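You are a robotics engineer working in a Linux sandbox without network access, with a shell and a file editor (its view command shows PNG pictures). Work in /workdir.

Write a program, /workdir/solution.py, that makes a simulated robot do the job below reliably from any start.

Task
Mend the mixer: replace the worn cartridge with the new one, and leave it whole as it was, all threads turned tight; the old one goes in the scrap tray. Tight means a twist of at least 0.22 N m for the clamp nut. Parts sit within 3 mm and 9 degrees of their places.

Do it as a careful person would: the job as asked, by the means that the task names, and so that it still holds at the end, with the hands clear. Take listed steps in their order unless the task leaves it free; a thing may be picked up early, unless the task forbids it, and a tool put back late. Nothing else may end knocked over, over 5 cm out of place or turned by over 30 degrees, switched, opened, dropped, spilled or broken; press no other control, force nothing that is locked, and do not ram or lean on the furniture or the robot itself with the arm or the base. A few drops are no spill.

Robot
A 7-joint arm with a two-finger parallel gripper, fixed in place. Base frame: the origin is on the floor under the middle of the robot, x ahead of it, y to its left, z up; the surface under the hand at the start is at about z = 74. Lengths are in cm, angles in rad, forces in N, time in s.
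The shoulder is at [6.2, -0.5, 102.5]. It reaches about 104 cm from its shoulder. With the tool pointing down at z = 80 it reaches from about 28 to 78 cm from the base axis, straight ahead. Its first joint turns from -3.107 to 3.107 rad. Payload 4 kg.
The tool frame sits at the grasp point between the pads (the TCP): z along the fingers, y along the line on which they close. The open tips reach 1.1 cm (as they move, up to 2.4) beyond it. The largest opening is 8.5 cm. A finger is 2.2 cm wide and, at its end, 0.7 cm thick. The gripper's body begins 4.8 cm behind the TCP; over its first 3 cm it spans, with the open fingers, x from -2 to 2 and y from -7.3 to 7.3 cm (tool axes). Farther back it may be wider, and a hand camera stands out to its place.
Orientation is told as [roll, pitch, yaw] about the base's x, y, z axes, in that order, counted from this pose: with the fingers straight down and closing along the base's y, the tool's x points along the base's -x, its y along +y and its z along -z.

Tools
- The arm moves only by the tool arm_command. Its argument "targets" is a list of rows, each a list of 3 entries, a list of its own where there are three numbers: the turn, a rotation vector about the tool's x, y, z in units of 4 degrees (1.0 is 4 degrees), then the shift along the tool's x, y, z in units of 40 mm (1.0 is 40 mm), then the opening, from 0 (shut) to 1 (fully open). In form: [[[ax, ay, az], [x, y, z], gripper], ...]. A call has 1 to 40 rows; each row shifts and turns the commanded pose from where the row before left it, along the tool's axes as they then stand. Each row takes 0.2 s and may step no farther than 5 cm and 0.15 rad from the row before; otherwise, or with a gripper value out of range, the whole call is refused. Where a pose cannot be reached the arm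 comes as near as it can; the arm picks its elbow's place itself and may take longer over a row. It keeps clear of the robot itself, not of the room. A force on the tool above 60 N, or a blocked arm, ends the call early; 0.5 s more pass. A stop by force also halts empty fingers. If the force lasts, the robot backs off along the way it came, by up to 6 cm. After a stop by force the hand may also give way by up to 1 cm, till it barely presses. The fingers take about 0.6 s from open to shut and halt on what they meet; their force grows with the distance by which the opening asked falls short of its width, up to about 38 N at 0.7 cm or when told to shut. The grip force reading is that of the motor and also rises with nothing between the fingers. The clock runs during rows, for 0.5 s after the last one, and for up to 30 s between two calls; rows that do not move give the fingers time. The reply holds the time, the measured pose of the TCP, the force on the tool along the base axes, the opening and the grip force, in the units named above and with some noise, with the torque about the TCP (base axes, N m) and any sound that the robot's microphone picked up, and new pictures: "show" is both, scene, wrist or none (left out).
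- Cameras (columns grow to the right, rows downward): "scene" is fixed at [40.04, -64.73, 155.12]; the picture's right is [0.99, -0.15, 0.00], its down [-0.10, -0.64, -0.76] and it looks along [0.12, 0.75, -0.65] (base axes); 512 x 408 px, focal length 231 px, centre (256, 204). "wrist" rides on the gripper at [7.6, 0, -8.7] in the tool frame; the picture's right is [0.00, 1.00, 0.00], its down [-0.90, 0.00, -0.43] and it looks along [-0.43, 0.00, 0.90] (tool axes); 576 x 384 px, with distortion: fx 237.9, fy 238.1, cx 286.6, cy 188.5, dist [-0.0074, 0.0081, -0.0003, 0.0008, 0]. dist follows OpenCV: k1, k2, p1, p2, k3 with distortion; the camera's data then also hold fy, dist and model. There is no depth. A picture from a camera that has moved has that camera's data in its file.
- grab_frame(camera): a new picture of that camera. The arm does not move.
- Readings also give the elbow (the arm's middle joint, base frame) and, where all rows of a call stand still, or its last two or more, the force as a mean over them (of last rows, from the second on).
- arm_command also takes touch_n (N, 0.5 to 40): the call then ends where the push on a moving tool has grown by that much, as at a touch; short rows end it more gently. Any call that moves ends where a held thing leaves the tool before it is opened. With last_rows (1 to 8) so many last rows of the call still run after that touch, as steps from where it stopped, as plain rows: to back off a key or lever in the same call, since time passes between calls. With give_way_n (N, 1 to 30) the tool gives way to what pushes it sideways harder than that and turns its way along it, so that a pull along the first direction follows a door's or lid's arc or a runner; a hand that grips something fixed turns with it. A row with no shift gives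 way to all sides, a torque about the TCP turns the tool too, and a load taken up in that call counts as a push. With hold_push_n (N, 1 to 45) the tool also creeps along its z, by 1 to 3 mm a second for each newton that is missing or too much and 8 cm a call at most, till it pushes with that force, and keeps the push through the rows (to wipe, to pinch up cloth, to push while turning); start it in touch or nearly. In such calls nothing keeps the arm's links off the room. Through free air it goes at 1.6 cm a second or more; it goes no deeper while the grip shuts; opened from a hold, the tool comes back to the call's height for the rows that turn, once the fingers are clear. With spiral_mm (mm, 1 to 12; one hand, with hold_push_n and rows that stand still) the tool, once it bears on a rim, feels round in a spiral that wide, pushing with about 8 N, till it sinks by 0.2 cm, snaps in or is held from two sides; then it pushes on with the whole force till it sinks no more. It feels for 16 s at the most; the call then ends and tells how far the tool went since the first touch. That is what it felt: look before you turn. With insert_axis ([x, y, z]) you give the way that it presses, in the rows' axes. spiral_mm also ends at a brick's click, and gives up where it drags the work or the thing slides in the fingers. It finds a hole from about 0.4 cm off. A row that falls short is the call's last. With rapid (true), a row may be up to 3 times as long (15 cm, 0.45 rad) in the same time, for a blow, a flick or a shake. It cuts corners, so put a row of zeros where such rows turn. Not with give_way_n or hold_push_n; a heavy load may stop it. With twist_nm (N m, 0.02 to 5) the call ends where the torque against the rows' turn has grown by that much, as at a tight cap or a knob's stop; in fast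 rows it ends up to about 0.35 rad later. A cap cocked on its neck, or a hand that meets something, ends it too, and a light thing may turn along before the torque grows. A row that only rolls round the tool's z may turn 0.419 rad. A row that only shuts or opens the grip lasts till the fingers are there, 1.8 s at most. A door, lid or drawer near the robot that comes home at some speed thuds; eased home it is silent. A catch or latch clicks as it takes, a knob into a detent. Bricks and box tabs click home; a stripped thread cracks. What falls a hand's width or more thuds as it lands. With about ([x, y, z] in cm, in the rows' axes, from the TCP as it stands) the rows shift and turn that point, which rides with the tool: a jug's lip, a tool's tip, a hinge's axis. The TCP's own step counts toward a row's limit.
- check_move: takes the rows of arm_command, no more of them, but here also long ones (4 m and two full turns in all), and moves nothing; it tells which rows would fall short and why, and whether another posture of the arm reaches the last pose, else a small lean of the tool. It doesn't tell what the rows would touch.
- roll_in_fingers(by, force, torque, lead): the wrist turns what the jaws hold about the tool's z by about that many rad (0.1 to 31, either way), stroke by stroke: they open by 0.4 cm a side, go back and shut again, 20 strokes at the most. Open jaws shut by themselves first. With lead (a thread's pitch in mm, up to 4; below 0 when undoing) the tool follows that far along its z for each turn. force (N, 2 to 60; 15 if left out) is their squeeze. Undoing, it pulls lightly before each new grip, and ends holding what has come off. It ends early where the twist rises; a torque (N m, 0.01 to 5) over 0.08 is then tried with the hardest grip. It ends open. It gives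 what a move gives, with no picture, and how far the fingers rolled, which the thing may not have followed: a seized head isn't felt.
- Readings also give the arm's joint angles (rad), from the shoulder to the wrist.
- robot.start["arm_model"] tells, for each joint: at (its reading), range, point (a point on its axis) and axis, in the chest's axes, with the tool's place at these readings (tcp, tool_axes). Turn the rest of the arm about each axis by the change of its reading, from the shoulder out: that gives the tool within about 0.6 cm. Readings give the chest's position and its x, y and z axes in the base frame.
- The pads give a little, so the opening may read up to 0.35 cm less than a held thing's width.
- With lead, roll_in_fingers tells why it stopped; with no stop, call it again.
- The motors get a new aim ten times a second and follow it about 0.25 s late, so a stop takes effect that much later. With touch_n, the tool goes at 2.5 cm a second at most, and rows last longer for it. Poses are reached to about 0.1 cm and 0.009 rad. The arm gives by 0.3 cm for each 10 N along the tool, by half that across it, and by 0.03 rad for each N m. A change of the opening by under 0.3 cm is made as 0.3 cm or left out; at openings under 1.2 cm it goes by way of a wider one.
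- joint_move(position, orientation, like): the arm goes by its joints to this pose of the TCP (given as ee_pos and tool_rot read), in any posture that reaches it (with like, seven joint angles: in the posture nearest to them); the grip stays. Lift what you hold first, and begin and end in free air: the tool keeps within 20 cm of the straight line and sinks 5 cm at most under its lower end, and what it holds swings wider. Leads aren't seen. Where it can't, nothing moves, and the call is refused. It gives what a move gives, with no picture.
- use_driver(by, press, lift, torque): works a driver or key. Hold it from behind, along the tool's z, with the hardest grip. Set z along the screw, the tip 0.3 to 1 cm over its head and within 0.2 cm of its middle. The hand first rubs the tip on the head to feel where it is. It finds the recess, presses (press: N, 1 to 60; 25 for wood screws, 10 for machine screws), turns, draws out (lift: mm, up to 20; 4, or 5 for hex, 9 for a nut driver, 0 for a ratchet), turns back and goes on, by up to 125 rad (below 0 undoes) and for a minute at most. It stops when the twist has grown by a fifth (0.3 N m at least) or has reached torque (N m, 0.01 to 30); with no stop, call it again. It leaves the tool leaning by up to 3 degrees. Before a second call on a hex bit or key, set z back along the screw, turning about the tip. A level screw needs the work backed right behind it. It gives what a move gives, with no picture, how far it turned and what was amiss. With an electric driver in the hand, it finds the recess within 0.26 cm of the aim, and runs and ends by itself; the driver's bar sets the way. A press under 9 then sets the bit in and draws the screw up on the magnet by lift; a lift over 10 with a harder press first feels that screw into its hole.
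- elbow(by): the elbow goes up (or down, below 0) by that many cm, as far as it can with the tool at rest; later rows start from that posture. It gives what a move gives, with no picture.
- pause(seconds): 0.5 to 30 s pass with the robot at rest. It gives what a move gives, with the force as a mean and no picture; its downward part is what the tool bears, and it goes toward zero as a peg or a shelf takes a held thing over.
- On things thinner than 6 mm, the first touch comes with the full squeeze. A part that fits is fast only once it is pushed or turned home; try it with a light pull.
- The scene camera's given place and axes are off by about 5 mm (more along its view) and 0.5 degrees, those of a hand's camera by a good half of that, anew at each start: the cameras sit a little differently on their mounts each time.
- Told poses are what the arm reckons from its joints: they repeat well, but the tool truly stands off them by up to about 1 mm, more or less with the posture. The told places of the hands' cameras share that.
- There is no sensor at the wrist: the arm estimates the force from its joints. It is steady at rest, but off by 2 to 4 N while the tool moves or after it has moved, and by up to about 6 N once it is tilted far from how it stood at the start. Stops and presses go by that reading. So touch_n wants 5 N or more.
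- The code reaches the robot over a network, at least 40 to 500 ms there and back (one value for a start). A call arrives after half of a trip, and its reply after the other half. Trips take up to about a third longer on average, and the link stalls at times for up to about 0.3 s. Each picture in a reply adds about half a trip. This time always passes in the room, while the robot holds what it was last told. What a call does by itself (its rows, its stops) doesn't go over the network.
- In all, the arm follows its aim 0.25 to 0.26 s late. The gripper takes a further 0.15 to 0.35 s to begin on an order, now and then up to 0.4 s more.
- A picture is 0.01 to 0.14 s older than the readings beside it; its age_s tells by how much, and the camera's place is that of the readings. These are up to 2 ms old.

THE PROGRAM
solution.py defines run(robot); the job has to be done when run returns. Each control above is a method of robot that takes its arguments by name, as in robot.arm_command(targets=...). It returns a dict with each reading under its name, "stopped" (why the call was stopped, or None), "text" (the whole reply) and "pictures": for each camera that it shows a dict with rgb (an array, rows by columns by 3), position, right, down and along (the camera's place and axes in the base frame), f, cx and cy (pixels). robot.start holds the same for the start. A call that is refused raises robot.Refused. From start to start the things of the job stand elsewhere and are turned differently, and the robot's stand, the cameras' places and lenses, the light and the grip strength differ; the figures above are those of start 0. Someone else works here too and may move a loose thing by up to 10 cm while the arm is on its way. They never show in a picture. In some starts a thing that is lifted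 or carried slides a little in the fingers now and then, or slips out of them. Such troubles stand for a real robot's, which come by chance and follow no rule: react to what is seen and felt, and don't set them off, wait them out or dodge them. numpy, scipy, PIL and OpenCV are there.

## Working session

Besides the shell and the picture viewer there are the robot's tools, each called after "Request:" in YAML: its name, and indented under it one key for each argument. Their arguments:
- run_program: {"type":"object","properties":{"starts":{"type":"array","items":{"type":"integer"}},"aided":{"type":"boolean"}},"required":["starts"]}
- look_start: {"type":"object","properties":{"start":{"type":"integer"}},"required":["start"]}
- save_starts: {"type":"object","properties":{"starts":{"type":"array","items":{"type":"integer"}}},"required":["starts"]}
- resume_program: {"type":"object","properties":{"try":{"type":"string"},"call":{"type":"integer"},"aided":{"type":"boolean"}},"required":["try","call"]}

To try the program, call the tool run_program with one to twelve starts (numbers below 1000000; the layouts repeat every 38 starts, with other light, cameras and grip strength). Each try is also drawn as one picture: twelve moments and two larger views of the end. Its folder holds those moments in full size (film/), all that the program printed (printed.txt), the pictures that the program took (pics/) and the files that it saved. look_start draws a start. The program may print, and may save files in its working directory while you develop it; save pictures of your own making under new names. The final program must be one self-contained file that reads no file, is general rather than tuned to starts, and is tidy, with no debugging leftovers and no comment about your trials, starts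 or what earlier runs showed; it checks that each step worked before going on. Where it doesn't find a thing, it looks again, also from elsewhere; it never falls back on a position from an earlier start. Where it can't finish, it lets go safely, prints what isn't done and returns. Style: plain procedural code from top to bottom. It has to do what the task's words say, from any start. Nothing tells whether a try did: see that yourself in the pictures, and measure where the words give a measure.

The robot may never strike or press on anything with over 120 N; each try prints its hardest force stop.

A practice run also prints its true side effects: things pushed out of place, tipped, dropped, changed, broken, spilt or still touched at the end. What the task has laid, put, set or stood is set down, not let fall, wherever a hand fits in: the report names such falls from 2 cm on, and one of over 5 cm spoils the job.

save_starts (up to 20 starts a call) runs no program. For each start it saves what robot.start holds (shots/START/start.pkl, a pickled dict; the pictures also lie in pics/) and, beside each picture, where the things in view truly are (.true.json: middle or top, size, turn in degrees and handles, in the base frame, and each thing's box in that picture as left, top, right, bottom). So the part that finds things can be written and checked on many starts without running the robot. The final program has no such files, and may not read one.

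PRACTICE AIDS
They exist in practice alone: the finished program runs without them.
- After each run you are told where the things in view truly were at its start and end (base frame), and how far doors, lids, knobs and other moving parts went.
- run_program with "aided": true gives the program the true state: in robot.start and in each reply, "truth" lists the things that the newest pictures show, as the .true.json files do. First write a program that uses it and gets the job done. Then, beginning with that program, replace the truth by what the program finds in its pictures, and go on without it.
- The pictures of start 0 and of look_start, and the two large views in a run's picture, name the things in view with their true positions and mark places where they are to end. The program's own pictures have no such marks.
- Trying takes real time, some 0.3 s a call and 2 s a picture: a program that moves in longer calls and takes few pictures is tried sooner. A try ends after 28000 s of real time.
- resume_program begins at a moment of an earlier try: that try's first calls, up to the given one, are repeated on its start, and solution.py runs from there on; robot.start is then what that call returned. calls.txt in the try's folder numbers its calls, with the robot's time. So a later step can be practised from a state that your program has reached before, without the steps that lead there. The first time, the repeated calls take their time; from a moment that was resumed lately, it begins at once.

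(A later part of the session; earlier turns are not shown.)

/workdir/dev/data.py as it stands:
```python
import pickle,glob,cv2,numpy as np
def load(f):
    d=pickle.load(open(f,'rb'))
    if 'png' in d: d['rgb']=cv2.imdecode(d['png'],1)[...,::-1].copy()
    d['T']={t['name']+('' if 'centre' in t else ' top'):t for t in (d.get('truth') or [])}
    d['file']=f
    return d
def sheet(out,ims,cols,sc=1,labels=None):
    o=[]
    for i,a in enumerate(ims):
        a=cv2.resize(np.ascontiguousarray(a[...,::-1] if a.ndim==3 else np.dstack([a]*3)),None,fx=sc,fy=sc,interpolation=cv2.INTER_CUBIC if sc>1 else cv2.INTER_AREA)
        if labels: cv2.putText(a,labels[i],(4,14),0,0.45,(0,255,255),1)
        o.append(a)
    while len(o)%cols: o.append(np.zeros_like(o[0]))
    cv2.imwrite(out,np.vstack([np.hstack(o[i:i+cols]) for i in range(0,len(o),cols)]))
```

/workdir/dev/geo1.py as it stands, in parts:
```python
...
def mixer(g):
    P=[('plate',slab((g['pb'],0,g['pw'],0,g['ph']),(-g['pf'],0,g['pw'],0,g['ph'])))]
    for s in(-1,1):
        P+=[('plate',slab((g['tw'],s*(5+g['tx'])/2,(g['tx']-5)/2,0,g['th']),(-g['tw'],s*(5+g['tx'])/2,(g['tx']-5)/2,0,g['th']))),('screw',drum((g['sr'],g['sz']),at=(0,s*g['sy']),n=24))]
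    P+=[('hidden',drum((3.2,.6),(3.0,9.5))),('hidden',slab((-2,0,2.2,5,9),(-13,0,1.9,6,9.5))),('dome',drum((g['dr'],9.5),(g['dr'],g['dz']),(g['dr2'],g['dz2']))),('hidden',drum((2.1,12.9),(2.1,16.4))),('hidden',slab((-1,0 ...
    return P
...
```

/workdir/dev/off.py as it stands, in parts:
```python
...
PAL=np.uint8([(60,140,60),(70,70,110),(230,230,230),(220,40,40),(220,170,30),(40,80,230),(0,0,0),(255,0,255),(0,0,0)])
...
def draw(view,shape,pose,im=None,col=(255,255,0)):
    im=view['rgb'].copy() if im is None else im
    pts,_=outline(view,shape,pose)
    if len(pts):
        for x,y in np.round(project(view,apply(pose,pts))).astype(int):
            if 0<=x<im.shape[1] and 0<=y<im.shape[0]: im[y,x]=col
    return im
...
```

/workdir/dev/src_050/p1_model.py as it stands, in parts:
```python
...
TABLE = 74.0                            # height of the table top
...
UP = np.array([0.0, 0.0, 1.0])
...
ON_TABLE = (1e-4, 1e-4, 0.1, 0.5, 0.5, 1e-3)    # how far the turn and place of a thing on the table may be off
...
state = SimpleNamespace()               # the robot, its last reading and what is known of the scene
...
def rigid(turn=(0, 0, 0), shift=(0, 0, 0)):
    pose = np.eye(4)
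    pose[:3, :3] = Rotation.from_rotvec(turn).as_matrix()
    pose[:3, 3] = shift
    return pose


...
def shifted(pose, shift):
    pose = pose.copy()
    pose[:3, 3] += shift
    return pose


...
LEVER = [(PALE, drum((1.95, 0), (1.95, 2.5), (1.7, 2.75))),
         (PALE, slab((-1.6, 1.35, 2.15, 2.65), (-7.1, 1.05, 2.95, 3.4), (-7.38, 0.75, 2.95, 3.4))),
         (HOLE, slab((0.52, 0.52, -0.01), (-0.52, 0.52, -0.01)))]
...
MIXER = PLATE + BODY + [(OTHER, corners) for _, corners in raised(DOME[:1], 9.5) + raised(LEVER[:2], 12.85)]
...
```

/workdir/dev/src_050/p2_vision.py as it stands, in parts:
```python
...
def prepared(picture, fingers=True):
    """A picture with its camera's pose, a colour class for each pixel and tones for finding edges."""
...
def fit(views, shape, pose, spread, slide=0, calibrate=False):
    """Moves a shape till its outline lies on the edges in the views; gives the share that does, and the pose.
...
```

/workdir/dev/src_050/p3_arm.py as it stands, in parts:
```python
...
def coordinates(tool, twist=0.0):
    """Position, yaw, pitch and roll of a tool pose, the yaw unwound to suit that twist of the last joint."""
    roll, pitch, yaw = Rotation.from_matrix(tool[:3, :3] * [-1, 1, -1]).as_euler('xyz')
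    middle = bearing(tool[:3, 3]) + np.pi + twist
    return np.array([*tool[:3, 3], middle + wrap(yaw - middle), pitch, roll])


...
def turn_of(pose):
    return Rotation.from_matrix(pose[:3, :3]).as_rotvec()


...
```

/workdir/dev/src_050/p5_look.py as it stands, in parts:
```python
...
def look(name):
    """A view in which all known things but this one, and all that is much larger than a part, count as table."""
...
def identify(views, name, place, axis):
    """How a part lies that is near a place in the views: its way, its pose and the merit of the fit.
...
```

View /tmp/a.png

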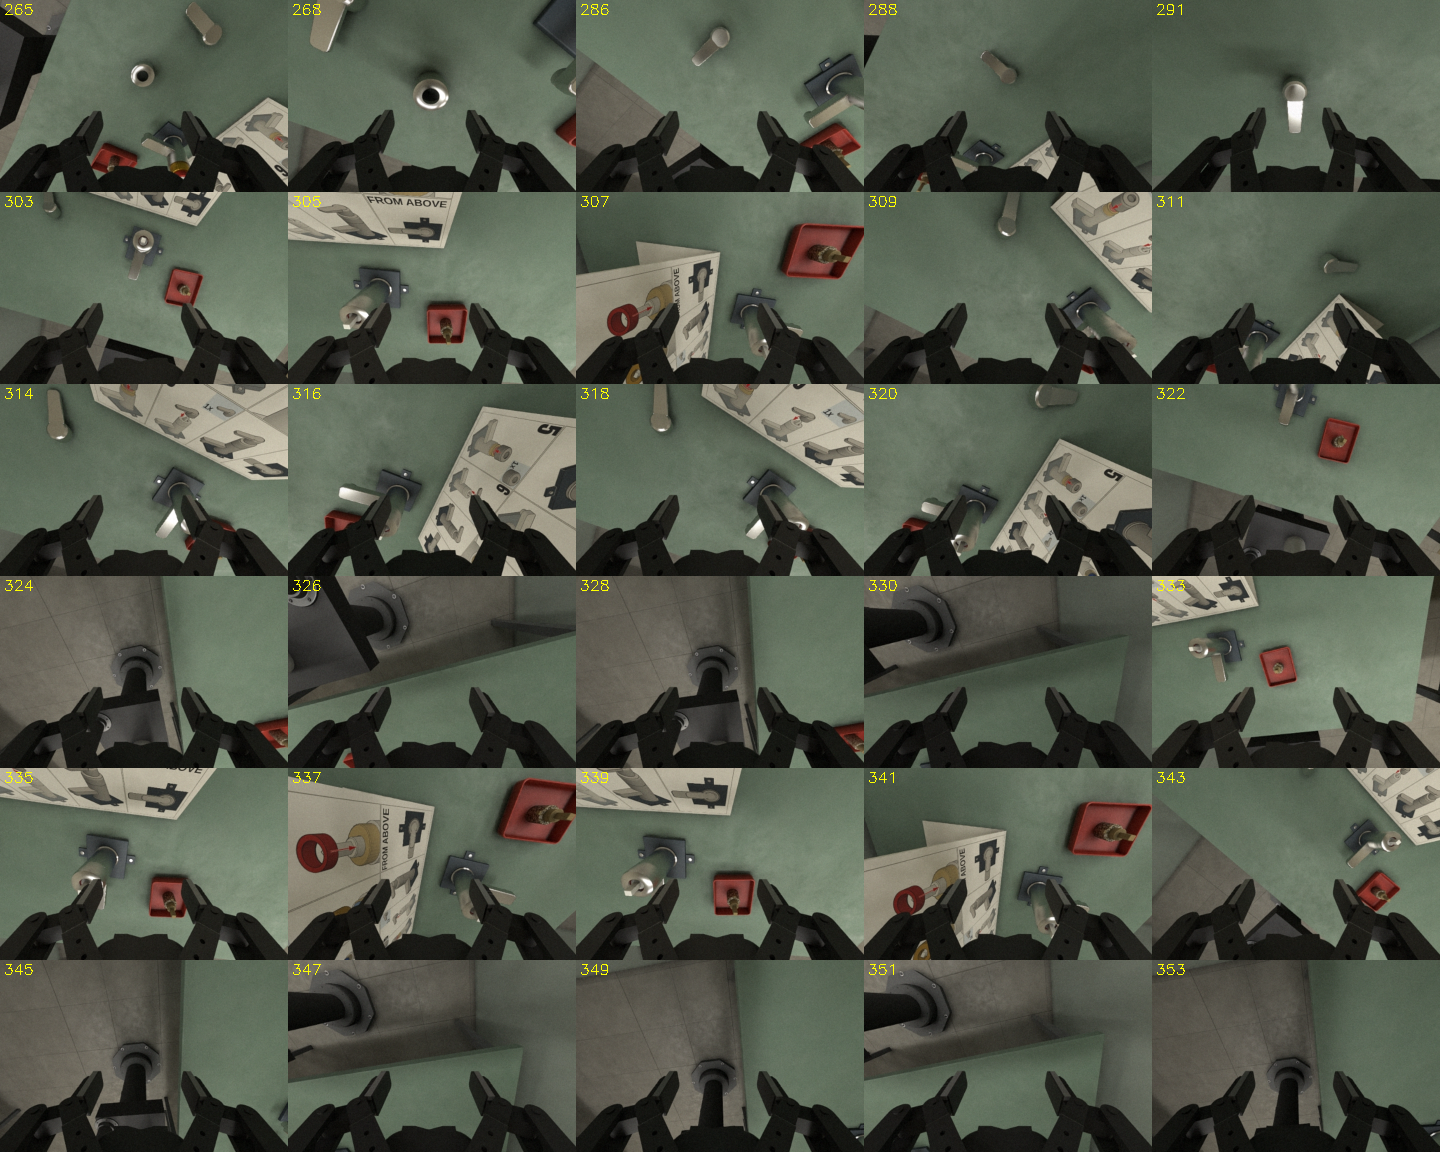

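View /tmp/b.png

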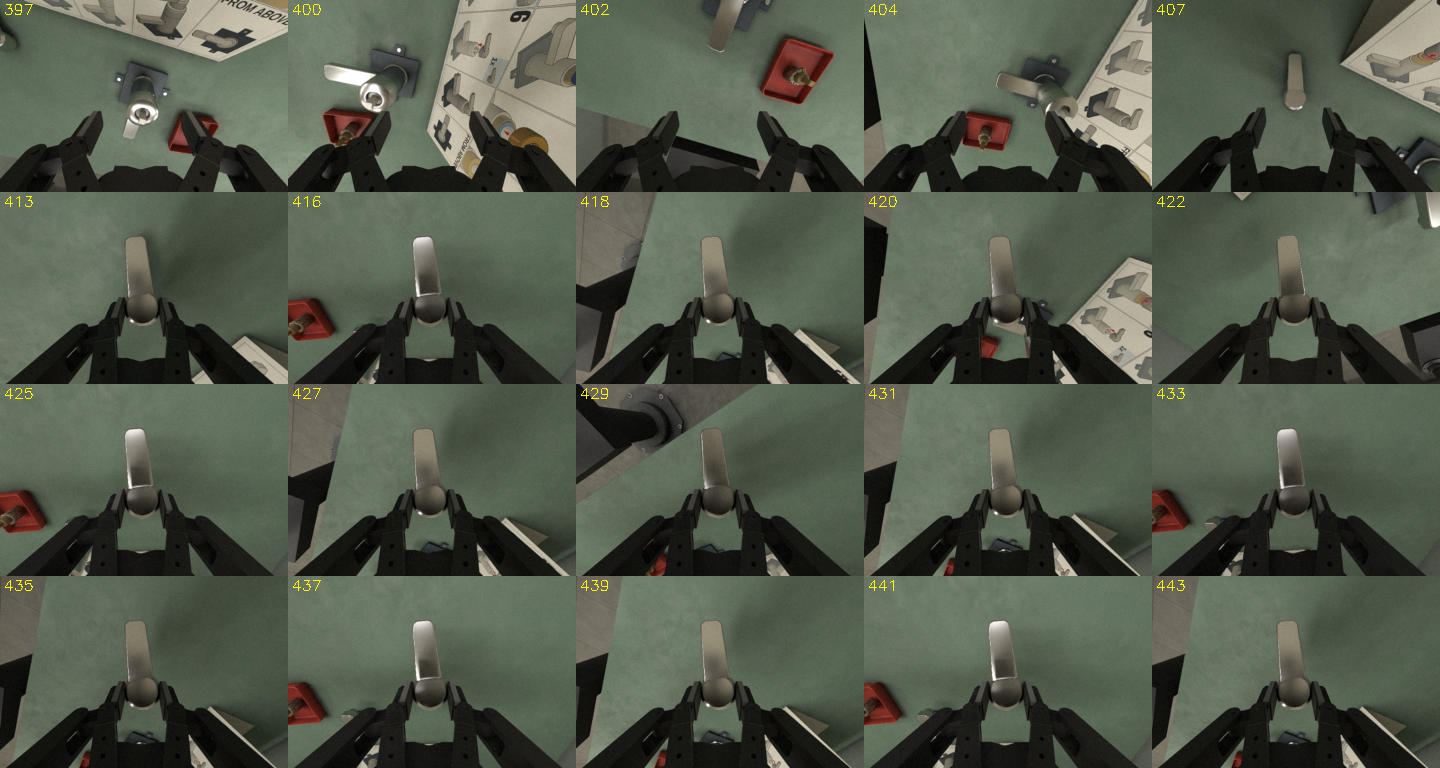

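```bash
cd /workdir && cat build.py dev/ed.py; ls src; cat dev/hooks.py; cat dev/x_slip.py; cat dev/merits.py | head -60
```

```text
import sys,glob
src=''.join(open(f).read() for f in sorted(glob.glob('src/p*.py')))
if sys.argv[1]=='final':
    src=''.join(l for l in src.splitlines(True) if not l.rstrip().endswith('#DEV'))
else:
    src+='\n\n'+open('dev/hooks.py').read()+''.join('\n'+open(f).read() for f in sys.argv[2:])
open('solution.py','w').write(src); compile(src,'solution.py','exec'); print(len(src.splitlines()),'lines')
def sub(f,a,b,n=1):
    s=open(f).read(); assert s.count(a)>=1,(f,a); open(f,'w').write(s.replace(a,b) if n==0 else s.replace(a,b,n))
p1,p2,p3,p4,p5,p6=['src/'+x for x in('p1_model.py','p2_vision.py','p3_arm.py','p4_plan.py','p5_look.py','p6_job.py')]
p1_model.py
p2_vision.py
p3_arm.py
p4_plan.py
p5_look.py
p6_job.py
# ---- development hooks
import pickle
np.set_printoptions(precision=2,suppress=True,linewidth=200)
DEV=SimpleNamespace(n=0,true={},fresh={},save=True,loads=False)
TN={'lever':'mixer lever'}
def log(*a):
    with open('log.txt','a') as f: print(*a,file=f)
def _caller():
    import sys
    f=sys._getframe(2); names=[]
    while f and len(names)<3:
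        if f.f_code.co_name not in('note','command','move','log_reply','snap','stay','<listcomp>','look'): names.append(f.f_code.co_name)
        f=f.f_back
    return '<'.join(names[:2])
def log_reply(r):
    extra=[l[:110] for l in r['text'].split('\n') if not l.startswith(('joints allow','stopped','mean f')) and l.split(':')[0] not in ('time_s','ee_pos','tool_rot','wrist_force','wrist_torque','width','grasp_force','joint angles','elbow','chest position','chest axes')]
    log('      .',_caller(),'t',r['time_s'],'p',r['ee_pos'],r['tool_rot'],'F',r['wrist_force'],'w',r['width'],'j',np.round(r['joint angles'],1),(r['stopped'] or '')[:70],extra or '')
    for t in r.get('truth') or []:
        if 'centre' in t or 'tray' in t['name']: DEV.true[t['name']]=t
def _grab(robot):
    if hasattr(DEV,'grab'): return
    DEV.grab=robot.grab_frame
def log_view(view,tag=None):
    r=DEV.last
    d={k:v for k,v in r['pictures']['wrist'].items()}; d['truth']=r.get('truth')
    for k in ('ee_pos','tool_rot','width','time_s'): d[k]=state.reading[k]
    d['mount']=state.camera; d['mixer']=getattr(state,'mixer',None); d['poses']=dict(state.poses); d['mounted']=dict(state.mounted)
    d['load']=state.load and dict(vars(state.load))
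    DEV.n+=1; tag=tag or _caller().replace('<','-')
    DEV.fresh={t['name']:t for t in r.get('truth') or [] if 'centre' in t or 'tray' in t['name']}; DEV.true.update(DEV.fresh)
    log('      . picture',DEV.n,tag)
    if DEV.save:
        d['png']=cv2.imencode('.png',d.pop('rgb')[...,::-1])[1]
        pickle.dump(d,open(f"{DEV.n:03d}_{tag}.pkl",'wb'))
def versus(name,pose):
    t=DEV.fresh.get(TN.get(name,name))
    if not t: return ''
    c=corners_of(PARTS[name].shape); mid=apply(pose,(c.min(0)+c.max(0))/2)
    return f"err {mid-(t.get('centre') or t['top'])} yaw err {np.degrees(wrap(heading(pose)-np.radians(t['yaw']+90))):.1f} true tilt {t.get('tilt')}"
def log_sight(name,s):
    log('SIGHT',name,'merit %.2f'%s.merit,'up',s.way.up,s.pose[:2,3],versus(name,s.pose))
def log_mixer(share):
    t=DEV.true.get('worn cartridge') or DEV.true.get('trim dome'); e=''
    if t:
        a=np.radians(t['yaw']+90); e=state.mixer[:2,3]-(np.array(t['centre'])-('worn' in t['name'])*0.15*level(a))[:2],round(np.degrees(wrap(heading(state.mixer)-a)),1)
    log('MIXER share %.2f'%share,state.mixer[:2,3],'err',e,'mount',np.degrees(turn_of(state.camera)),state.camera[:3,3])
def log_load(tag):
    if not (DEV.loads and state.robot.start.get('truth') and state.load): return
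    DEV.last=state.robot.grab_frame(camera='wrist'); log_view(None,'load_'+tag.replace(' ',''))
    log('LOAD',tag,state.load.name,versus(state.load.name,measured()@state.load.held))
def log_plan(name,tool,pose,goal):
    log('PLAN',name,coordinates(tool),'->',coordinates(goal@inv(pose)@tool))
def snap():
    DEV.last=state.robot.grab_frame(camera='wrist')
    view=prepared(DEV.last['pictures']['wrist']); log_view(view)
    return view
# experiment: the hand lets go at random points of its carries
_command=command
def command(steps, aim, **options):
    if not hasattr(DEV,'rng'):
        DEV.rng=np.random.default_rng(int(abs(state.robot.start['ee_pos'][1])*100)+SEED); DEV.drops={}; DEV.loads=False
    load=state.load
    length=sum(norm(s[:3,3]) for s in steps)
    if load and DEV.drops.get(load.name,0)<2 and len(steps)>1 and DEV.rng.random()<length/170:
        DEV.drops[load.name]=DEV.drops.get(load.name,0)+1
        k=DEV.rng.integers(1,len(steps))
        rows=[[list(np.degrees(turn_of(s))/4),list(s[:3,3]/4),(0 if i<k else min(load.width+1.2,8.5))/8.5] for i,s in enumerate(steps[:k+2] if aim[2,3]>state.aim[2,3]-1 else steps[:k]+[np.eye(4)]*2)]
        note(state.robot.arm_command(targets=rows,**options))
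        note(state.robot.pause(seconds=3))
        state.opening=min(load.width+1.2,8.5)
        log('DROP',load.name,np.round(np.array(state.reading['ee_pos'])-state.mixer[:3,3],1),'w',state.reading['width'])
        state.load=None
        raise Setback(f'the {load.name} was let go (test)')
    return _command(steps, aim, **options)
SEED=1
# offline: share and per-view colour scores of every logged sighting that is false or not an easy upright one
exec(open('dev/off.py').read())
import re,pickle
TN={'lever':'mixer lever'}; out=[]
runs=sorted(r[5:] for r in glob.glob('runs/0[23]*') if r[5:8]>='021')[int(sys.argv[1])::2]
for run in runs:
    try: L=open(f'runs/{run}/log.txt').read().split('\n')
    except OSError: continue
    pics=[]
    for l in L:
        if m:=re.match(r'\s+\. picture (\d+) look_from-inspect',l): pics.append(int(m[1]))
        if (m:=re.match(r'SIGHT (.*) merit (\S+) up \[(.*?)\] \[(.*?)\]',l)) and 0.14<float(m[2])<0.68:
            name=m[1]; place=np.array([*map(float,m[4].split()),74])
            try: ds=[pic(run,n) for n in pics[-2:]]
            except IndexError: continue
            views=[relook(d,name) for d in ds]; s=identify(views,name,place,np.zeros(2))
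            t=[t for d in ds for t in d['truth'] or [] if t['name']==TN.get(name,name) and ('centre' in t or 'tray' in name)]
            c=corners_of(PARTS[name].shape); mid=apply(s.pose,(c.min(0)+c.max(0))/2)
            err=norm((mid-(t[0].get('centre') or t[0]['top']))[:2]) if t else 99
            col=[max(0,match(v,PARTS[name].shape,[s.pose],0.1,0.1)[0]) for v in views]
            out.append(dict(run=run,pics=pics[-2:],name=name,merit=s.merit,col=col,share=s.merit/max(np.sqrt(max(col)),1e-6),err=err,up=s.way.up,pose=s.pose,tilt=t and t[0].get('tilt')))
pickle.dump(out,open(f'/tmp/merits{sys.argv[1]}.pkl','wb'))
```

```bash
cd /workdir && cat dev/lib.py | head -80; cat runs/051_start8023/pics/309_wrist.json; ls runs/051_start8023/pics | head -60 | grep png
```

```text
import numpy as np, cv2, json, pickle, time
from scipy.spatial.transform import Rotation as Rot
R0=np.diag([-1.,1.,-1.])
def rot_of(r): return Rot.from_euler('xyz',r['tool_rot']).as_matrix()@R0
def down(yaw,pitch=0,roll=0): return Rot.from_euler('xyz',[roll,pitch,yaw]).as_matrix()@R0
class S: pass
def init(robot):
    S.robot=robot; S.r=robot.start; S.g=min(1,robot.start['width']/8.5); S.n=0; sync()
def sync(): S.p=np.array(S.r['ee_pos']); S.R=rot_of(S.r)
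def note(r,tag=''):
    S.r=r
    print(tag,'t',r['time_s'],'p',r['ee_pos'],'rot',r['tool_rot'],'F',r['wrist_force'],'T',r['wrist_torque'],'w',r['width'],'gf',r['grasp_force'],'stop',(r['stopped'] or '')[:110])
    extra=[l for l in r['text'].split('\n') if not l.startswith('joints allow') and not l.startswith('stopped') and not l.startswith('mean f') and l.split(':')[0] not in ('time_s','ee_pos','tool_rot','wrist_force','wrist_torque','width','grasp_force','joint angles','elbow','chest position','chest axes')]
    if extra: print('     ',extra)
    return r
def rows_to(p0,Ra,p1,Rb,g,step=4.0,turn=0.14):
    rv=Rot.from_matrix(Ra.T@Rb).as_rotvec()
    n=int(max(1,np.ceil(np.linalg.norm(p1-p0)/step),np.ceil(np.linalg.norm(rv)/turn)))
    rows=[];R=Ra
    for i in range(n):
        rows.append([list(np.degrees(rv/n)/4),list(R.T@(p1-p0)/n/4),g])
        R=R@Rot.from_rotvec(rv/n).as_matrix()
    return rows
def move(p=None,R=None,g=None,step=4.0,turn=0.14,tag='move',hold=0,**kw):
    if g is not None: S.g=g
    p=S.p if p is None else np.array(p,float)
    R=S.R if R is None else R
    rows=rows_to(S.p,S.R,p,R,S.g,step,turn)+[[[0,0,0],[0,0,0],S.g]]*hold
    S.p,S.R=p,R
    while rows:
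        r=note(S.robot.arm_command(targets=rows[:40],**kw),tag); rows=rows[40:]
        if r['stopped']: sync(); break
    if 0: print('      err',np.round(np.array(r['ee_pos'])-p,2),np.round(Rot.from_matrix(rot_of(r)@R.T).as_rotvec(),3))
    return r
CAM=np.array([7.6,0,-8.7])
def look_pose(target,dist,yaw,tilt):
    """camera looks at target, from dist, tilt from straight down toward yaw heading"""
    R=down(yaw,-(tilt-np.arctan2(.43,.9)))
    al=R@np.array([-.43,0,.903])
    c=np.array(target)-al*dist
    return c-R@CAM,R
def snap(name,cam='wrist'):
    r=S.robot.grab_frame(camera=cam)
    p=r['pictures'][cam]
    d=dict(p); d['truth']=r.get('truth'); d['ee_pos']=r.get('ee_pos'); d['tool_rot']=r.get('tool_rot'); d['width']=r.get('width')
    pickle.dump(d,open(name+'.pkl','wb'))
    cv2.imwrite(name+'.png',p['rgb'][...,::-1])
    return r
def truth(r=None):
    for t in (r or S.r).get('truth') or []:
        print('   TRUE',t)
def grip(g,tag='grip',n=1,**kw):
    S.g=g
    return note(S.robot.arm_command(targets=[[[0,0,0],[0,0,0],g]]*n,**kw),tag)

def go(p=None,R=None,g=None,fix=1,**kw):
    p=np.array(S.r['ee_pos']) if p is None else p
    R=rot_of(S.r) if R is None else R
    r=move(p,R,g,**kw)
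    for i in range(fix):
        if not r['stopped']: r=move(p,R,tag='  fix')
    return r
def tt(r=None,names=None):
    for t in (r or S.r).get('truth') or []:
        if (names is None or any(n in t['name'] for n in names.split())) and 'centre' in t and 'leaflet' not in t['name'] and 'tray' not in t['name']: print('   TRUE',t['name'],t['centre'],t['size'],t['yaw'],t['tilt'],t['foot_top_z'])
{"position": [63.01, 49.98, 102.13], "right": [0.6577, -0.7533, 0.0037], "down": [-0.6814, -0.5928, 0.4291], "along": [-0.3211, -0.2848, -0.9032], "f": 237.9, "cx": 286.6, "cy": 188.5, "fy": 238.1, "dist": [-0.0074, 0.0081, -0.0003, 0.0008, 0], "model": "radial", "age_s": 0.038}000_scene.png
000_wrist.png
003_wrist.png
005_wrist.png
007_wrist.png
009_wrist.png
012_wrist.png
014_wrist.png
016_wrist.png
019_wrist.png
021_wrist.png
032_wrist.png
035_wrist.png
037_wrist.png
040_wrist.png
042_wrist.png
044_wrist.png
053_wrist.png
064_wrist.png
066_wrist.png
076_wrist.png
086_wrist.png
088_wrist.png
092_wrist.png
094_wrist.png
096_wrist.png
098_wrist.png
101_wrist.png
103_wrist.png
105_wrist.png
```

```bash
cd /workdir && cat dev/off.py; cat dev/ident.py; cat dev/lever.py; cat dev/lever_report.py; grep -n "#DEV" src/*.py; python - <<'E'
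import cv2,numpy as np
ims=[]
for n,(x,y) in ((309,(288,50)),(311,(375,145)),(314,(118,60)),(407,(288,160))):
    im=cv2.imread(f'runs/051_start8023/pics/{n}_wrist.png')
    im=cv2.copyMakeBorder(im,80,80,80,80,0)[y:y+160,x:x+160]
    ims.append(cv2.resize(im,None,fx=2.4,fy=2.4,interpolation=cv2.INTER_CUBIC))
cv2.imwrite('/tmp/a.png',np.hstack(ims))
E
```

```text
import glob,sys,numpy as np,cv2
sys.path.insert(0,'dev')
from data import load as dload, sheet
exec(''.join(l for f in sorted(glob.glob('src/p*.py')) for l in open(f) if '#DEV' not in l))
np.set_printoptions(precision=2,suppress=True,linewidth=200)
PAL=np.uint8([(60,140,60),(70,70,110),(230,230,230),(220,40,40),(220,170,30),(40,80,230),(0,0,0),(255,0,255),(0,0,0)])
def pic(run,n): return dload(glob.glob(f'runs/{run}/{n:03d}_*.pkl')[0])
def restore(d):
    state.camera=d['mount']; state.mixer=d['mixer']; state.poses=dict(d['poses']); state.failed=[]; state.mounted=d.get('mounted',{})
    state.load=d['load'] and SimpleNamespace(**d['load']); state.reading=d
    state.bare=np.ones((241,241),bool)
def relook(d,name):
    global snap
    restore(d); snap=lambda: prepared(d)
    return look(name)
def draw(view,shape,pose,im=None,col=(255,255,0)):
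    im=view['rgb'].copy() if im is None else im
    pts,_=outline(view,shape,pose)
    if len(pts):
        for x,y in np.round(project(view,apply(pose,pts))).astype(int):
            if 0<=x<im.shape[1] and 0<=y<im.shape[0]: im[y,x]=col
    return im
def grounded(p): return np.array([p[0],p[1],ground_under(p)])
# offline: re-identify from the saved pairs of views
exec(open('dev/off.py').read())
import re
if len(sys.argv)>3: exec(sys.argv[3])
TN={'lever':'mixer lever'}
for run in sys.argv[1].split(','):
    L=open(f'runs/{run}/log.txt').read().split('\n'); pics=[]; seen=set()
    for l in L:
        if m:=re.match(r'\s+\. picture (\d+) look_from-inspect',l): pics.append(int(m[1]))
        if m:=re.match(r'SIGHT (.*) merit (\S+) up \[(.*?)\] \[(.*?)\]',l):
            name=m[1]; place=np.array([*map(float,m[4].split()),74]); ds=[pic(run,n) for n in pics[-2:]]
            restore(ds[1]); rel=apply(inv(state.mixer),place)
            key=(name,*np.round(place[:2]/3))
            if key in seen or (sys.argv[2]=='under' and not(-16<rel[0]<-5 and abs(rel[1])<5)): continue
            seen.add(key)
            s=identify([relook(d,name) for d in ds],name,place,np.zeros(2))
            t=[t for d in ds for t in d['truth'] or [] if t['name']==TN.get(name,name) and 'centre' in t]
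            c=corners_of(PARTS[name].shape); mid=apply(s.pose,(c.min(0)+c.max(0))/2)
            print(run,pics[-1],name,'was',m[2],'now %.2f'%s.merit,np.round(s.way.up,1),apply(inv(state.mixer),s.pose[:3,3])[:2],'err',(mid-t[0]['centre'])[:2] if t else '?')
# offline: all true lever sightings, re-identified with variants of the model
exec(open('dev/off.py').read())
import re,pickle,os
SHINY=20
blade,hole=LEVER[1],LEVER[2]
def variant(v):
    cap=(PALE,drum((1.95,2.5),(1.7,2.75))); foot=(PALE,drum((1.95,0),(1.95,0.02)))
    if v=='0': return LEVER
    if v=='1': return [cap,blade,(SHINY,drum((1.95,0),(1.95,2.5))),foot,hole]
    if v=='2': return [cap,blade,(OTHER,drum((1.95,0),(1.95,2.5))),foot,hole]
    if v=='3': return [(PALE,drum((1.7,2.75))),blade,(SHINY,drum((1.95,0),(1.95,2.5),(1.7,2.74))),foot,hole]
    if v=='4': return [(PALE,drum((1.7,2.75))),blade,(OTHER,drum((1.95,0),(1.95,2.5),(1.7,2.74))),foot,hole]
if not os.path.exists('/tmp/levercases.pkl'):
    cases=[]
    for run in sorted(r[5:] for r in glob.glob('runs/0[23]*') if r[5:8]>='021'):
        try: L=open(f'runs/{run}/log.txt').read().split('\n')
        except OSError: continue
        pics=[]; seen=set()
        for l in L:
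            if m:=re.match(r'\s+\. picture (\d+) look_from-inspect',l): pics.append(int(m[1]))
            if (m:=re.match(r'SIGHT lever merit (\S+) up \[(.*?)\] \[(.*?)\] err \[(.*?)\].*tilt (\d+)',l)):
                place=np.array([*map(float,m[3].split()),74]); err=norm([*map(float,m[4].split())][:2]); key=tuple(np.round(place[:2]/2))+(m[5],)
                if key not in seen and (err<2.5 or float(m[1])>0.18): seen.add(key); cases.append((run,pics[-2:],place,int(m[5]),err<2.5,float(m[1])))
    easy=[c for c in cases if c[3]==0 and c[5]>0.66]; cases=[c for c in cases if not(c[3]==0 and c[5]>0.66)]+easy[::4]
    pickle.dump(cases,open('/tmp/levercases.pkl','wb')); print(len(cases)); sys.exit()
cases=pickle.load(open('/tmp/levercases.pkl','rb'))
ALL=[]
_max=max
for v in sys.argv[1].split(','):
    PARTS['lever'].shape=variant(v); out=[]
    for run,ns,place,tilt,true,_ in cases:
        ds=[pic(run,n) for n in ns]; views=[relook(d,'lever') for d in ds]
        got=[]
        def max(*a,**k):
            if k.get('key') is not None and isinstance(a[0],list) and hasattr(a[0][0],'merit'): got[:]=a[0]
            return _max(*a,**k)
        s=identify(views,'lever',place,np.zeros(2)); max=_max
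        t=[t for d in ds for t in d['truth'] or [] if t['name']=='mixer lever']
        c=corners_of(LEVER); errs=[(apply(g.pose,(c.min(0)+c.max(0))/2)-t[0]['centre']) if t else np.full(3,99) for g in got]
        yaws=[np.degrees(wrap(heading(g.pose)-np.radians(t[0]['yaw']+90))) if t else 99 for g in got]
        out.append((run,ns[1],tilt,true,[g.merit for g in got],errs,yaws))
    pickle.dump(out,open(f'/tmp/lever{v}.pkl','wb'))
import pickle,numpy as np,sys
for v in sys.argv[1].split(','):
    out=pickle.load(open(f'/tmp/lever{v}.pkl','rb')); print('variant',v)
    for tilt,ks in ((0,[0]),(28,[1]),(175,[2]),(90,[3,4])):
        S=[o for o in out if o[3] and abs(o[2]-tilt)<6]
        right=[max(ks,key=lambda k:o[4][k]) for o in S]
        m=np.array([o[4][k] for o,k in zip(S,right)]); mar=np.array([o[4][k]-max(x for j,x in enumerate(o[4]) if j!=k) for o,k in zip(S,right)])
        e=np.array([np.linalg.norm(o[5][k][:2]) for o,k in zip(S,right)])
        print('  tilt',tilt,'n',len(S),'merit min %.2f med %.2f'%(m.min(),np.median(m)),'margins',np.sort(mar)[:5].round(2),'med %.2f'%np.median(mar),'err med %.3f p90 %.2f max %.2f'%(np.median(e),np.percentile(e,90),e.max()))
    print('  false',np.sort([max(o[4]) for o in out if not o[3]])[::-1][:6].round(2))
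src/p3_arm.py:36:    log_reply(reply)  #DEV
src/p3_arm.py:138:        log('UNWIND', joints)  #DEV
src/p3_arm.py:158:        log('   early touch', round(touch, 2))  #DEV
src/p5_look.py:61:        log('   way', np.round(way.up, 1), round(share, 2), round(colour, 2), np.round(pose[:2, 3], 2))  #DEV
src/p5_look.py:104:            log_sight(name, sight)  #DEV
src/p5_look.py:123:    log_mixer(share)  #DEV
src/p5_look.py:138:        log('plate', round(score, 2), np.round(pose[:2, 3], 1))  #DEV
src/p5_look.py:145:                log('mixer', round(score, 2), np.round(pose[:2, 3], 1), round(heading(pose), 2))  #DEV
src/p6_job.py:6:    log_plan(name, tool, pose, choice.goal)  #DEV
src/p6_job.py:11:    log('   hover share', round(share, 2))  #DEV
src/p6_job.py:16:    log_load('picked')  #DEV
src/p6_job.py:27:    log('   carrying height', load.name, height)  #DEV
src/p6_job.py:38:    log_load('over goal')  #DEV
src/p6_job.py:40:    log('   put down', load.name, round(high, 2))  #DEV
src/p6_job.py:73:        log('SHIFT', name, choice.width)  #DEV
src/p6_job.py:77:        log('DRAW', name, coordinates(path[0]), path[-1][:3, 3])  #DEV
src/p6_job.py:81:        log('PUSH', name, coordinates(path[0]), path[-1][:3, 3])  #DEV
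src/p6_job.py:122:    log_load('taken')  #DEV
src/p6_job.py:138:    log('   felt top', name, push, round(high, 2))  #DEV
src/p6_job.py:155:    log_load('over seat')  #DEV
src/p6_job.py:157:    log('   entry', name, round(high, 2))  #DEV
src/p6_job.py:158:    log_load('touch')  #DEV
src/p6_job.py:161:        log('   after spiral', round(height_over(tool), 2))  #DEV
src/p6_job.py:166:        log('   pushed', round(height_over(tool), 2))  #DEV
src/p6_job.py:254:            log('SETBACK', setback)  #DEV
```

View /tmp/a.png

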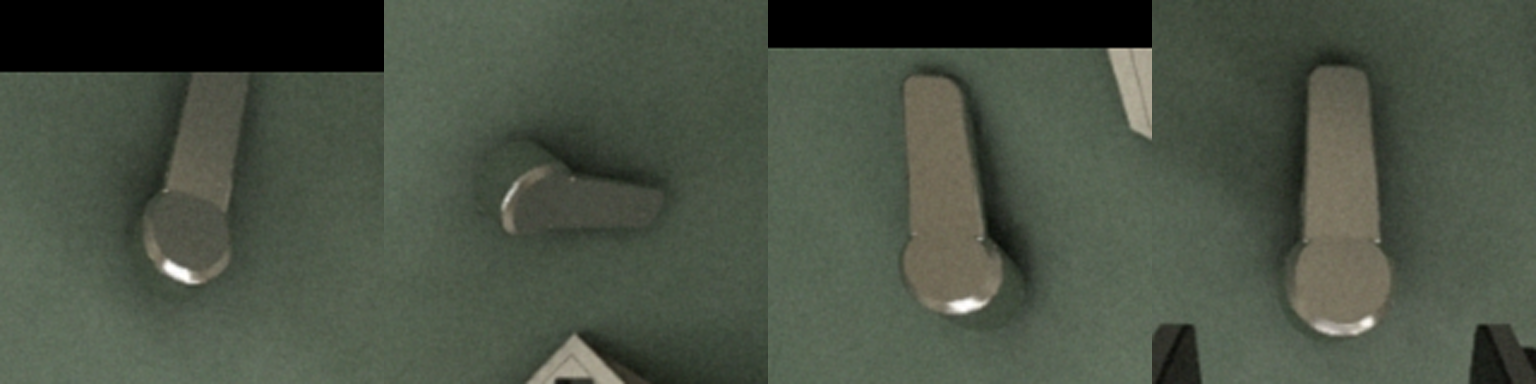

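```bash
cd /workdir && cat > dev/raw.py <<'E'
# offline helpers for the pictures of unaided tries
exec(open('dev/off.py').read())
import json
def raw(run,n):
    d=json.load(open(f'runs/{run}/pics/{n:03d}_wrist.json')); d={k:(np.array(v) if isinstance(v,list) else v) for k,v in d.items()}
    d['rgb']=cv2.imread(f'runs/{run}/pics/{n:03d}_wrist.png')[...,::-1].copy(); return d
def numbers(run): return sorted(int(f.split('/')[-1][:3]) for f in glob.glob(f'runs/{run}/pics/*_wrist.png'))
def calibrate(run,xy):
    ns=numbers(run); state.camera=np.eye(4); state.mixer=rigid(shift=(*xy,TABLE)); state.load=None; state.poses={}; state.mounted={}; state.failed=[]
    views=[prepared(raw(run,n)) for n in ns[4:10]]
    _,pose=fit(views,MIXER,state.mixer,ON_TABLE,slide=7,calibrate=True)
    share,state.mixer=fit(views,MIXER,pose,ON_TABLE,calibrate=True); state.bare=np.ones((241,241),bool)
    return share
def rawlook(run,n,name):
    global snap
    snap=lambda: prepared(raw(run,n))
    return look(name)
E
cat > /tmp/t.py <<'E'
exec(open('dev/raw.py').read())
run='051_start8023'
print(calibrate(run,(62.5,19)),state.mixer[:3,3])
state.mounted=dict.fromkeys(['trim dome','limit ring','clamp nut','new cartridge'],0)
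_max=max
tiles=[]
for ns,place in (((309,311),(57.3,45)),((314,316),(66.3,32)),((318,320),(63.4,36.5)),((393,395),(65.5,27)),((309,311),(66,53))):
    views=[rawlook(run,n,'lever') for n in ns]
    got=[]
    def max(*a,**k):
        if k.get('key') is not None and isinstance(a[0],list) and hasattr(a[0][0],'merit'): got[:]=a[0]
        return _max(*a,**k)
    s=identify(views,'lever',np.array([*place,74.]),np.zeros(2)); max=_max
    print(ns,[(round(g.merit,2),np.round(g.pose[:2,3],1).tolist()) for g in got])
    for v in views: tiles.append(np.hstack([draw(v,LEVER,s.pose),PAL[v['colours']]])[:240])
cv2.imwrite('/tmp/a.png',np.vstack(tiles[:6])[...,::-1])
E
python /tmp/t.py
```

```text
0.6670891 [62.51 19.06 74.  ]
(309, 311) [(np.float64(0.25), [62.3, 49.4]), (np.float64(0.33), [63.9, 50.3]), (np.float64(0.34), [61.9, 49.2]), (np.float64(0.36), [62.7, 49.8]), (np.float64(0.24), [62.3, 49.3]), (np.float64(0.25), [63.5, 50.0]), (np.float64(0.25), [63.1, 51.4]), (np.float64(0.21), [63.1, 51.4]), (np.float64(0.18), [63.9, 51.9]), (np.float64(0.17), [64.7, 49.3])]
(314, 316) [(np.float64(0.15), [73.5, 39.6]), (np.float64(0.09), [72.8, 39.5]), (np.float64(0.15), [72.4, 39.5]), (np.float64(0.12), [71.9, 39.4]), (np.float64(0.2), [73.9, 39.7]), (np.float64(0.14), [72.9, 39.7]), (np.float64(0.16), [72.1, 39.4]), (np.float64(0.16), [70.7, 39.5]), (np.float64(0.15), [73.3, 39.6]), (np.float64(0.16), [73.4, 39.4])]
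(318, 320) [(np.float64(0.06), [69.5, 29.8]), (np.float64(0.12), [70.9, 43.8]), (np.float64(0.09), [70.1, 29.5]), (np.float64(0.12), [71.0, 43.0]), (np.float64(0.09), [71.3, 29.0]), (np.float64(0.1), [71.1, 43.7]), (np.float64(0.05), [69.4, 30.2]), (np.float64(0.16), [70.8, 39.0]), (np.float64(0.11), [70.5, 29.0]), (np.float64(0.2), [70.3, 43.9])]
(393, 395) [(np.float64(0.07), [69.8, 23.9]), (np.float64(0.1), [73.0, 27.9]), (np.float64(0.07), [69.7, 23.5]), (np.float64(0.11), [72.7, 28.1]), (np.float64(0.08), [69.9, 22.9]), (np.float64(0.12), [73.1, 27.9]), (np.float64(0.06), [70.5, 24.8]), (np.float64(0.17), [71.9, 22.0]), (np.float64(0.17), [71.2, 23.2]), (np.float64(0.13), [72.2, 27.7])]
(309, 311) [(np.float64(0.15), [66.5, 51.9]), (np.float64(0.19), [67.0, 52.8]), (np.float64(0.34), [62.0, 49.2]), (np.float64(0.37), [62.8, 49.8]), (np.float64(0.25), [62.3, 49.3]), (np.float64(0.36), [63.9, 50.3]), (np.float64(0.18), [65.6, 49.8]), (np.float64(0.2), [63.2, 51.4]), (np.float64(0.19), [63.9, 51.9]), (np.float64(0.17), [64.3, 49.1])]
```

View /tmp/a.png

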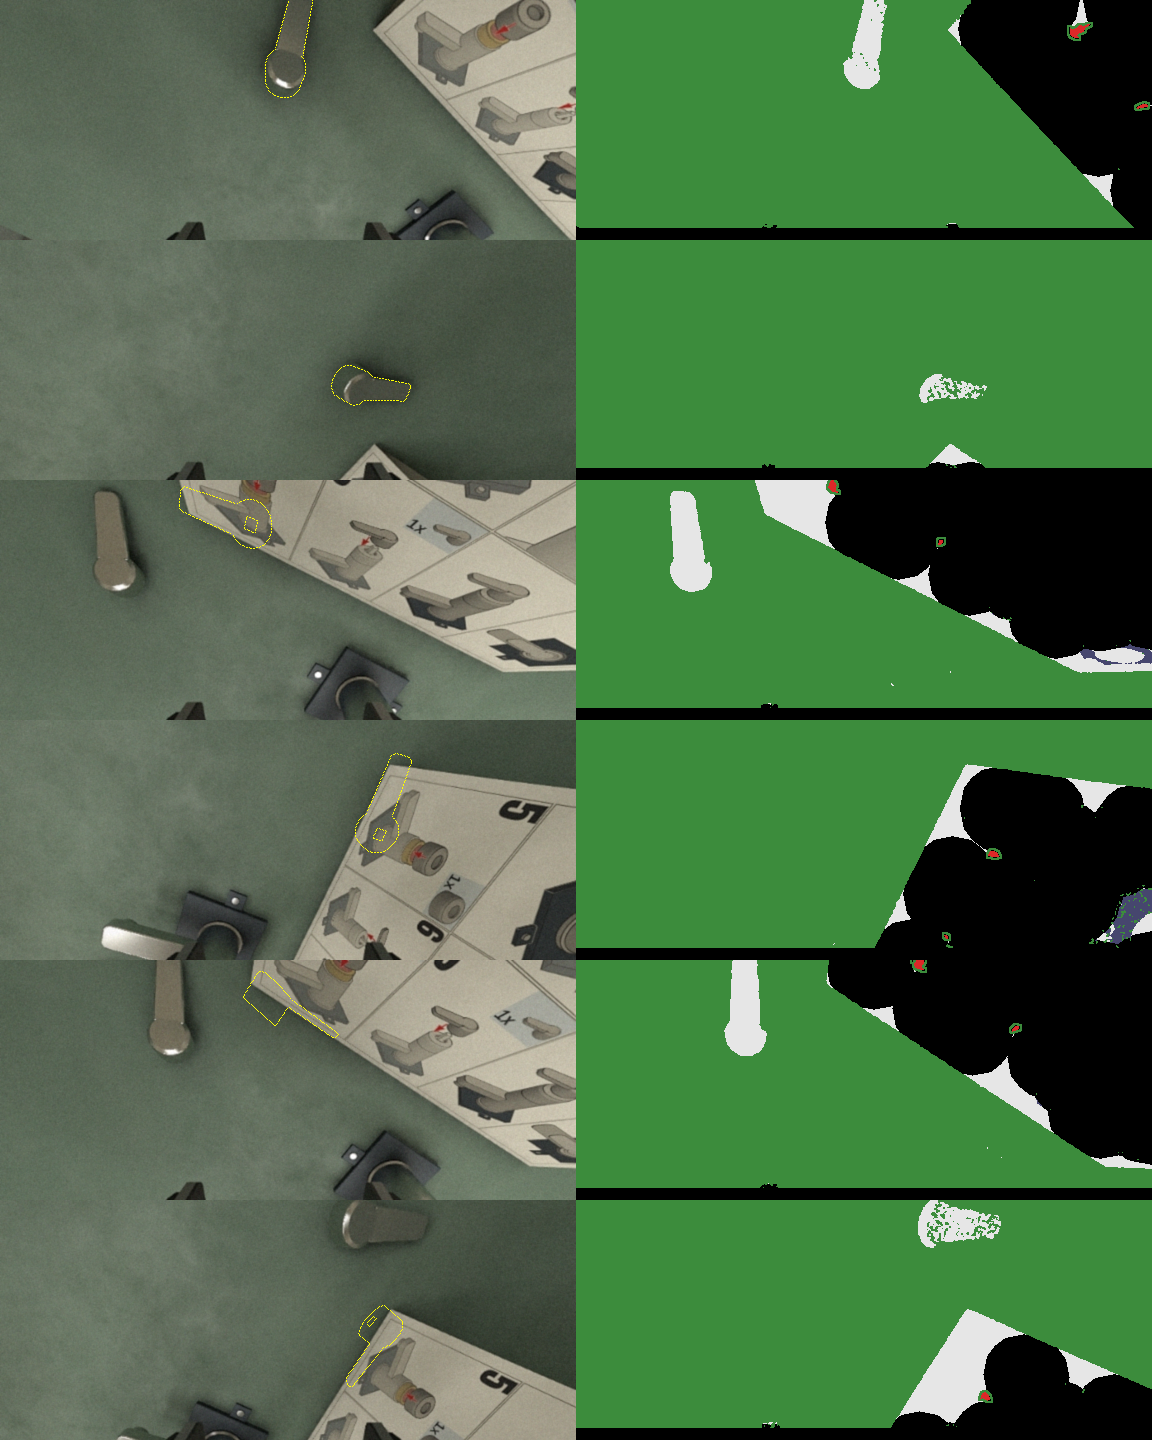

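```bash
cd /workdir && cat > /tmp/t.py <<'E'
exec(open('dev/raw.py').read())
run='051_start8023'
print(calibrate(run,(62.5,19)),state.mixer[:3,3])
state.mounted=dict.fromkeys(['trim dome','limit ring','clamp nut','new cartridge'],0)
views=[rawlook(run,n,'lever') for n in (309,311)]
s=identify(views,'lever',np.array([63,50,74.]),np.zeros(2)); print(s.merit,s.way.up)
CAM=np.eye(4); a=np.arctan2(.43,.903); CAM[:3]=np.column_stack([[0,1,0],[-np.cos(a),0,-np.sin(a)],[-np.sin(a),0,np.cos(a)],[7.6,0,-8.7]])
v=prepared(raw(run,407)); tool=shifted(v['pose']@inv(CAM),-7*UP); print(coordinates(tool))
sh,better=fit(views+[v],LEVER,s.pose,ON_TABLE); print(sh,better[:3,3]-s.pose[:3,3])
held=inv(tool)@s.pose
tiles=[draw(v,LEVER,better)]
for n in (413,416,418):
    v=prepared(raw(run,n)); t=v['pose']@inv(CAM)
    sh,p=fit([v],LEVER,t@held,(0.3,0.3,0.3,0.5,0.5,0.5),slide=9); print(sh,np.degrees(turn_of(inv(t)@p@inv(held))),(inv(t)@p)[:3,3]-held[:3,3])
    tiles.append(draw(v,LEVER,p,draw(v,LEVER,t@held),(255,0,255)))
cv2.imwrite('/tmp/a.png',cv2.resize(np.hstack([t[40:280,190:380] for t in tiles])[...,::-1],None,fx=2,fy=2,interpolation=cv2.INTER_NEAREST))
E
python /tmp/t.py
```

```text
0.6670891 [62.51 19.06 74.  ]
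0.3523596696254401 [0.45 0.   0.89]
[63.18 50.2  77.76  3.62  0.21 -0.  ]
0.54328024 [-0.06 -0.01 -0.  ]
0.45886284 [-4.18  1.16 -5.03] [ 0.19 -0.09  0.2 ]
0.5978012 [-0.21 -3.1  -5.24] [ 0.32 -0.1   0.04]
0.5681501 [-1.8  -2.24 -4.99] [ 0.29 -0.09  0.08]
```

View /tmp/a.png

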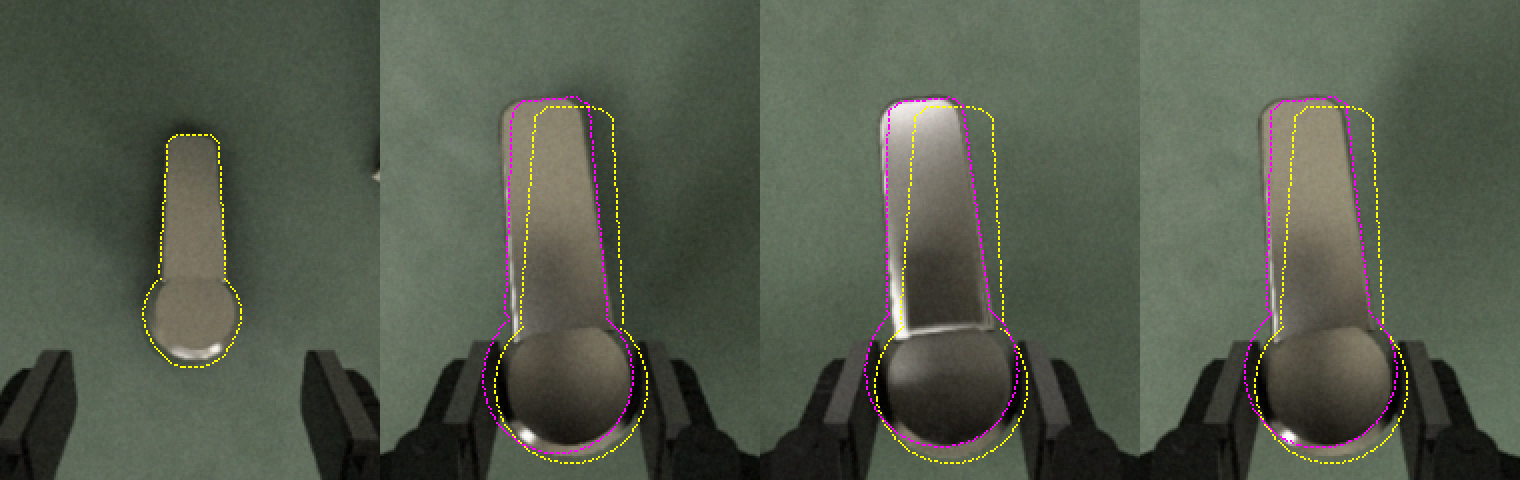

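```bash
cd /workdir && cat > /tmp/t.py <<'E'
exec(open('dev/raw.py').read())
for run in ('050_start8009','051_start8018','051_start8021'):
    ns=numbers(run); print(run)
    print([(n,np.round(raw(run,n)['position'],1).tolist()) for n in ns[-22:] if raw(run,n)['position'][2]<96])
E
python /tmp/t.py; sed -n 1,60p src/p6_job.py; grep -n "met=0" -B2 -A3 src/p3_arm.py
```

```text
050_start8009
[(221, [78.2, 14.1, 92.2]), (251, [72.3, 26.1, 92.1]), (268, [76.8, 31.2, 93.8]), (275, [70.8, 29.7, 89.7]), (287, [71.2, 29.8, 92.1]), (311, [66.2, 14.1, 92.4]), (336, [60.3, 26.2, 92.6])]
051_start8018
[(215, [57.3, 5.1, 92.2]), (246, [53.2, 27.0, 92.2]), (262, [57.7, 19.1, 92.2]), (286, [65.1, 32.9, 92.4]), (309, [60.2, 41.2, 92.6])]
051_start8021
[(221, [54.1, 25.0, 92.0]), (251, [79.2, -5.9, 92.0]), (275, [66.0, 36.9, 92.2]), (298, [55.3, 36.4, 92.5]), (315, [59.5, 32.8, 92.3])]
# ---------------------------------------------------------------- handling the parts

def pick_up(name, sight, choice):
    """Grips a part on the table as planned, after one more look from close by."""
    shape, tool, pose = PARTS[name].shape, choice.tool, choice.pose
    log_plan(name, tool, pose, choice.goal)  #DEV
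    travel(tool, clearing(choice.width))
    move(shifted(tool, 7 * UP), step=0.5, touch_n=10)
    view = snap()
    share, _ = fit([view], shape, pose, ON_TABLE)
    log('   hover share', round(share, 2))  #DEV
    if share < 0.45 * sight.merit:
        raise Setback(f'the {name} is no longer where it was')
    _, better = fit(sight.views + [view], shape, pose, ON_TABLE)
    grasp(name, better @ inv(pose) @ tool, better, choice.width, choice.goal[2, :3])
    log_load('picked')  #DEV


def put_down(goal):
    """Sets the load down in a pose, if a last look shows that the place is still as it was."""
    load = state.load
    shape, tool = PARTS[load.name].shape, goal @ inv(load.held)
    footprint = np.zeros(state.bare.shape, np.uint8)
    fill(footprint, cells(apply(goal, corners_of(shape))), 1)
    near = distances(footprint == 0) * MAP_CELL < 2.5
    height = carrying_height(tool)
    log('   carrying height', load.name, height)  #DEV
    travel(upright(tool, height), height=height)
    if tray_margin(goal[:3, 3]) > 0:
        before = state.poses['scrap tray']
        _, now = match(look('scrap tray'), TRAY, [before], 12)
        if norm((now - before)[:3, 3]) > 1.5:
            raise Setback('the scrap tray has been moved')
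    elif np.sum(near & ~np.isin(map_colours(look('')), (GREEN, UNSEEN))) * MAP_CELL ** 2 > 4:
        state.bare[near] = False
        raise Setback(f'something lies where the {load.name} was to go')
    move(aloft(tool, height))
    log_load('over goal')  #DEV
    high = lower(tool, beyond=0.8)
    log('   put down', load.name, round(high, 2))  #DEV
    if high > 2.5 and abs(high - load.met) > 0.3:       # the same height at two places is a load that hangs low
        state.bare[near], load.met = False, high
        raise Setback(f'the {load.name} meets something on the way down')
    state.poses[load.name] = goal
    let_go(load.width)
    move(drawn_back(state.aim), step=0.5, touch_n=12)


def park(goals=None):
    """Puts the load on one of these goals, or else wherever the table has room."""
    load = state.load
    for choice in (goals or [], on_table(load.name, load.up)):
        cost, goal = best_goal(choice, load.held, hand_points(load.width), height_map())
        if cost < np.inf:
            return put_down(goal)
    raise Setback(f'there is no room for the {load.name}')


def sweep(path, opening):
    """Comes down at the start of a path, slides gently to its end, and comes back with the fingers shut."""
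181-        let_go(width)
182-        raise Setback(f'the fingers have missed the {name}')
183:    state.load = SimpleNamespace(name=name, held=shifted(inv(tool) @ pose, error), up=up, met=0,
184-                                 width=min(width, state.reading['width']))
185-    state.failed.pop()
186-    state.poses.pop(name, None)
```

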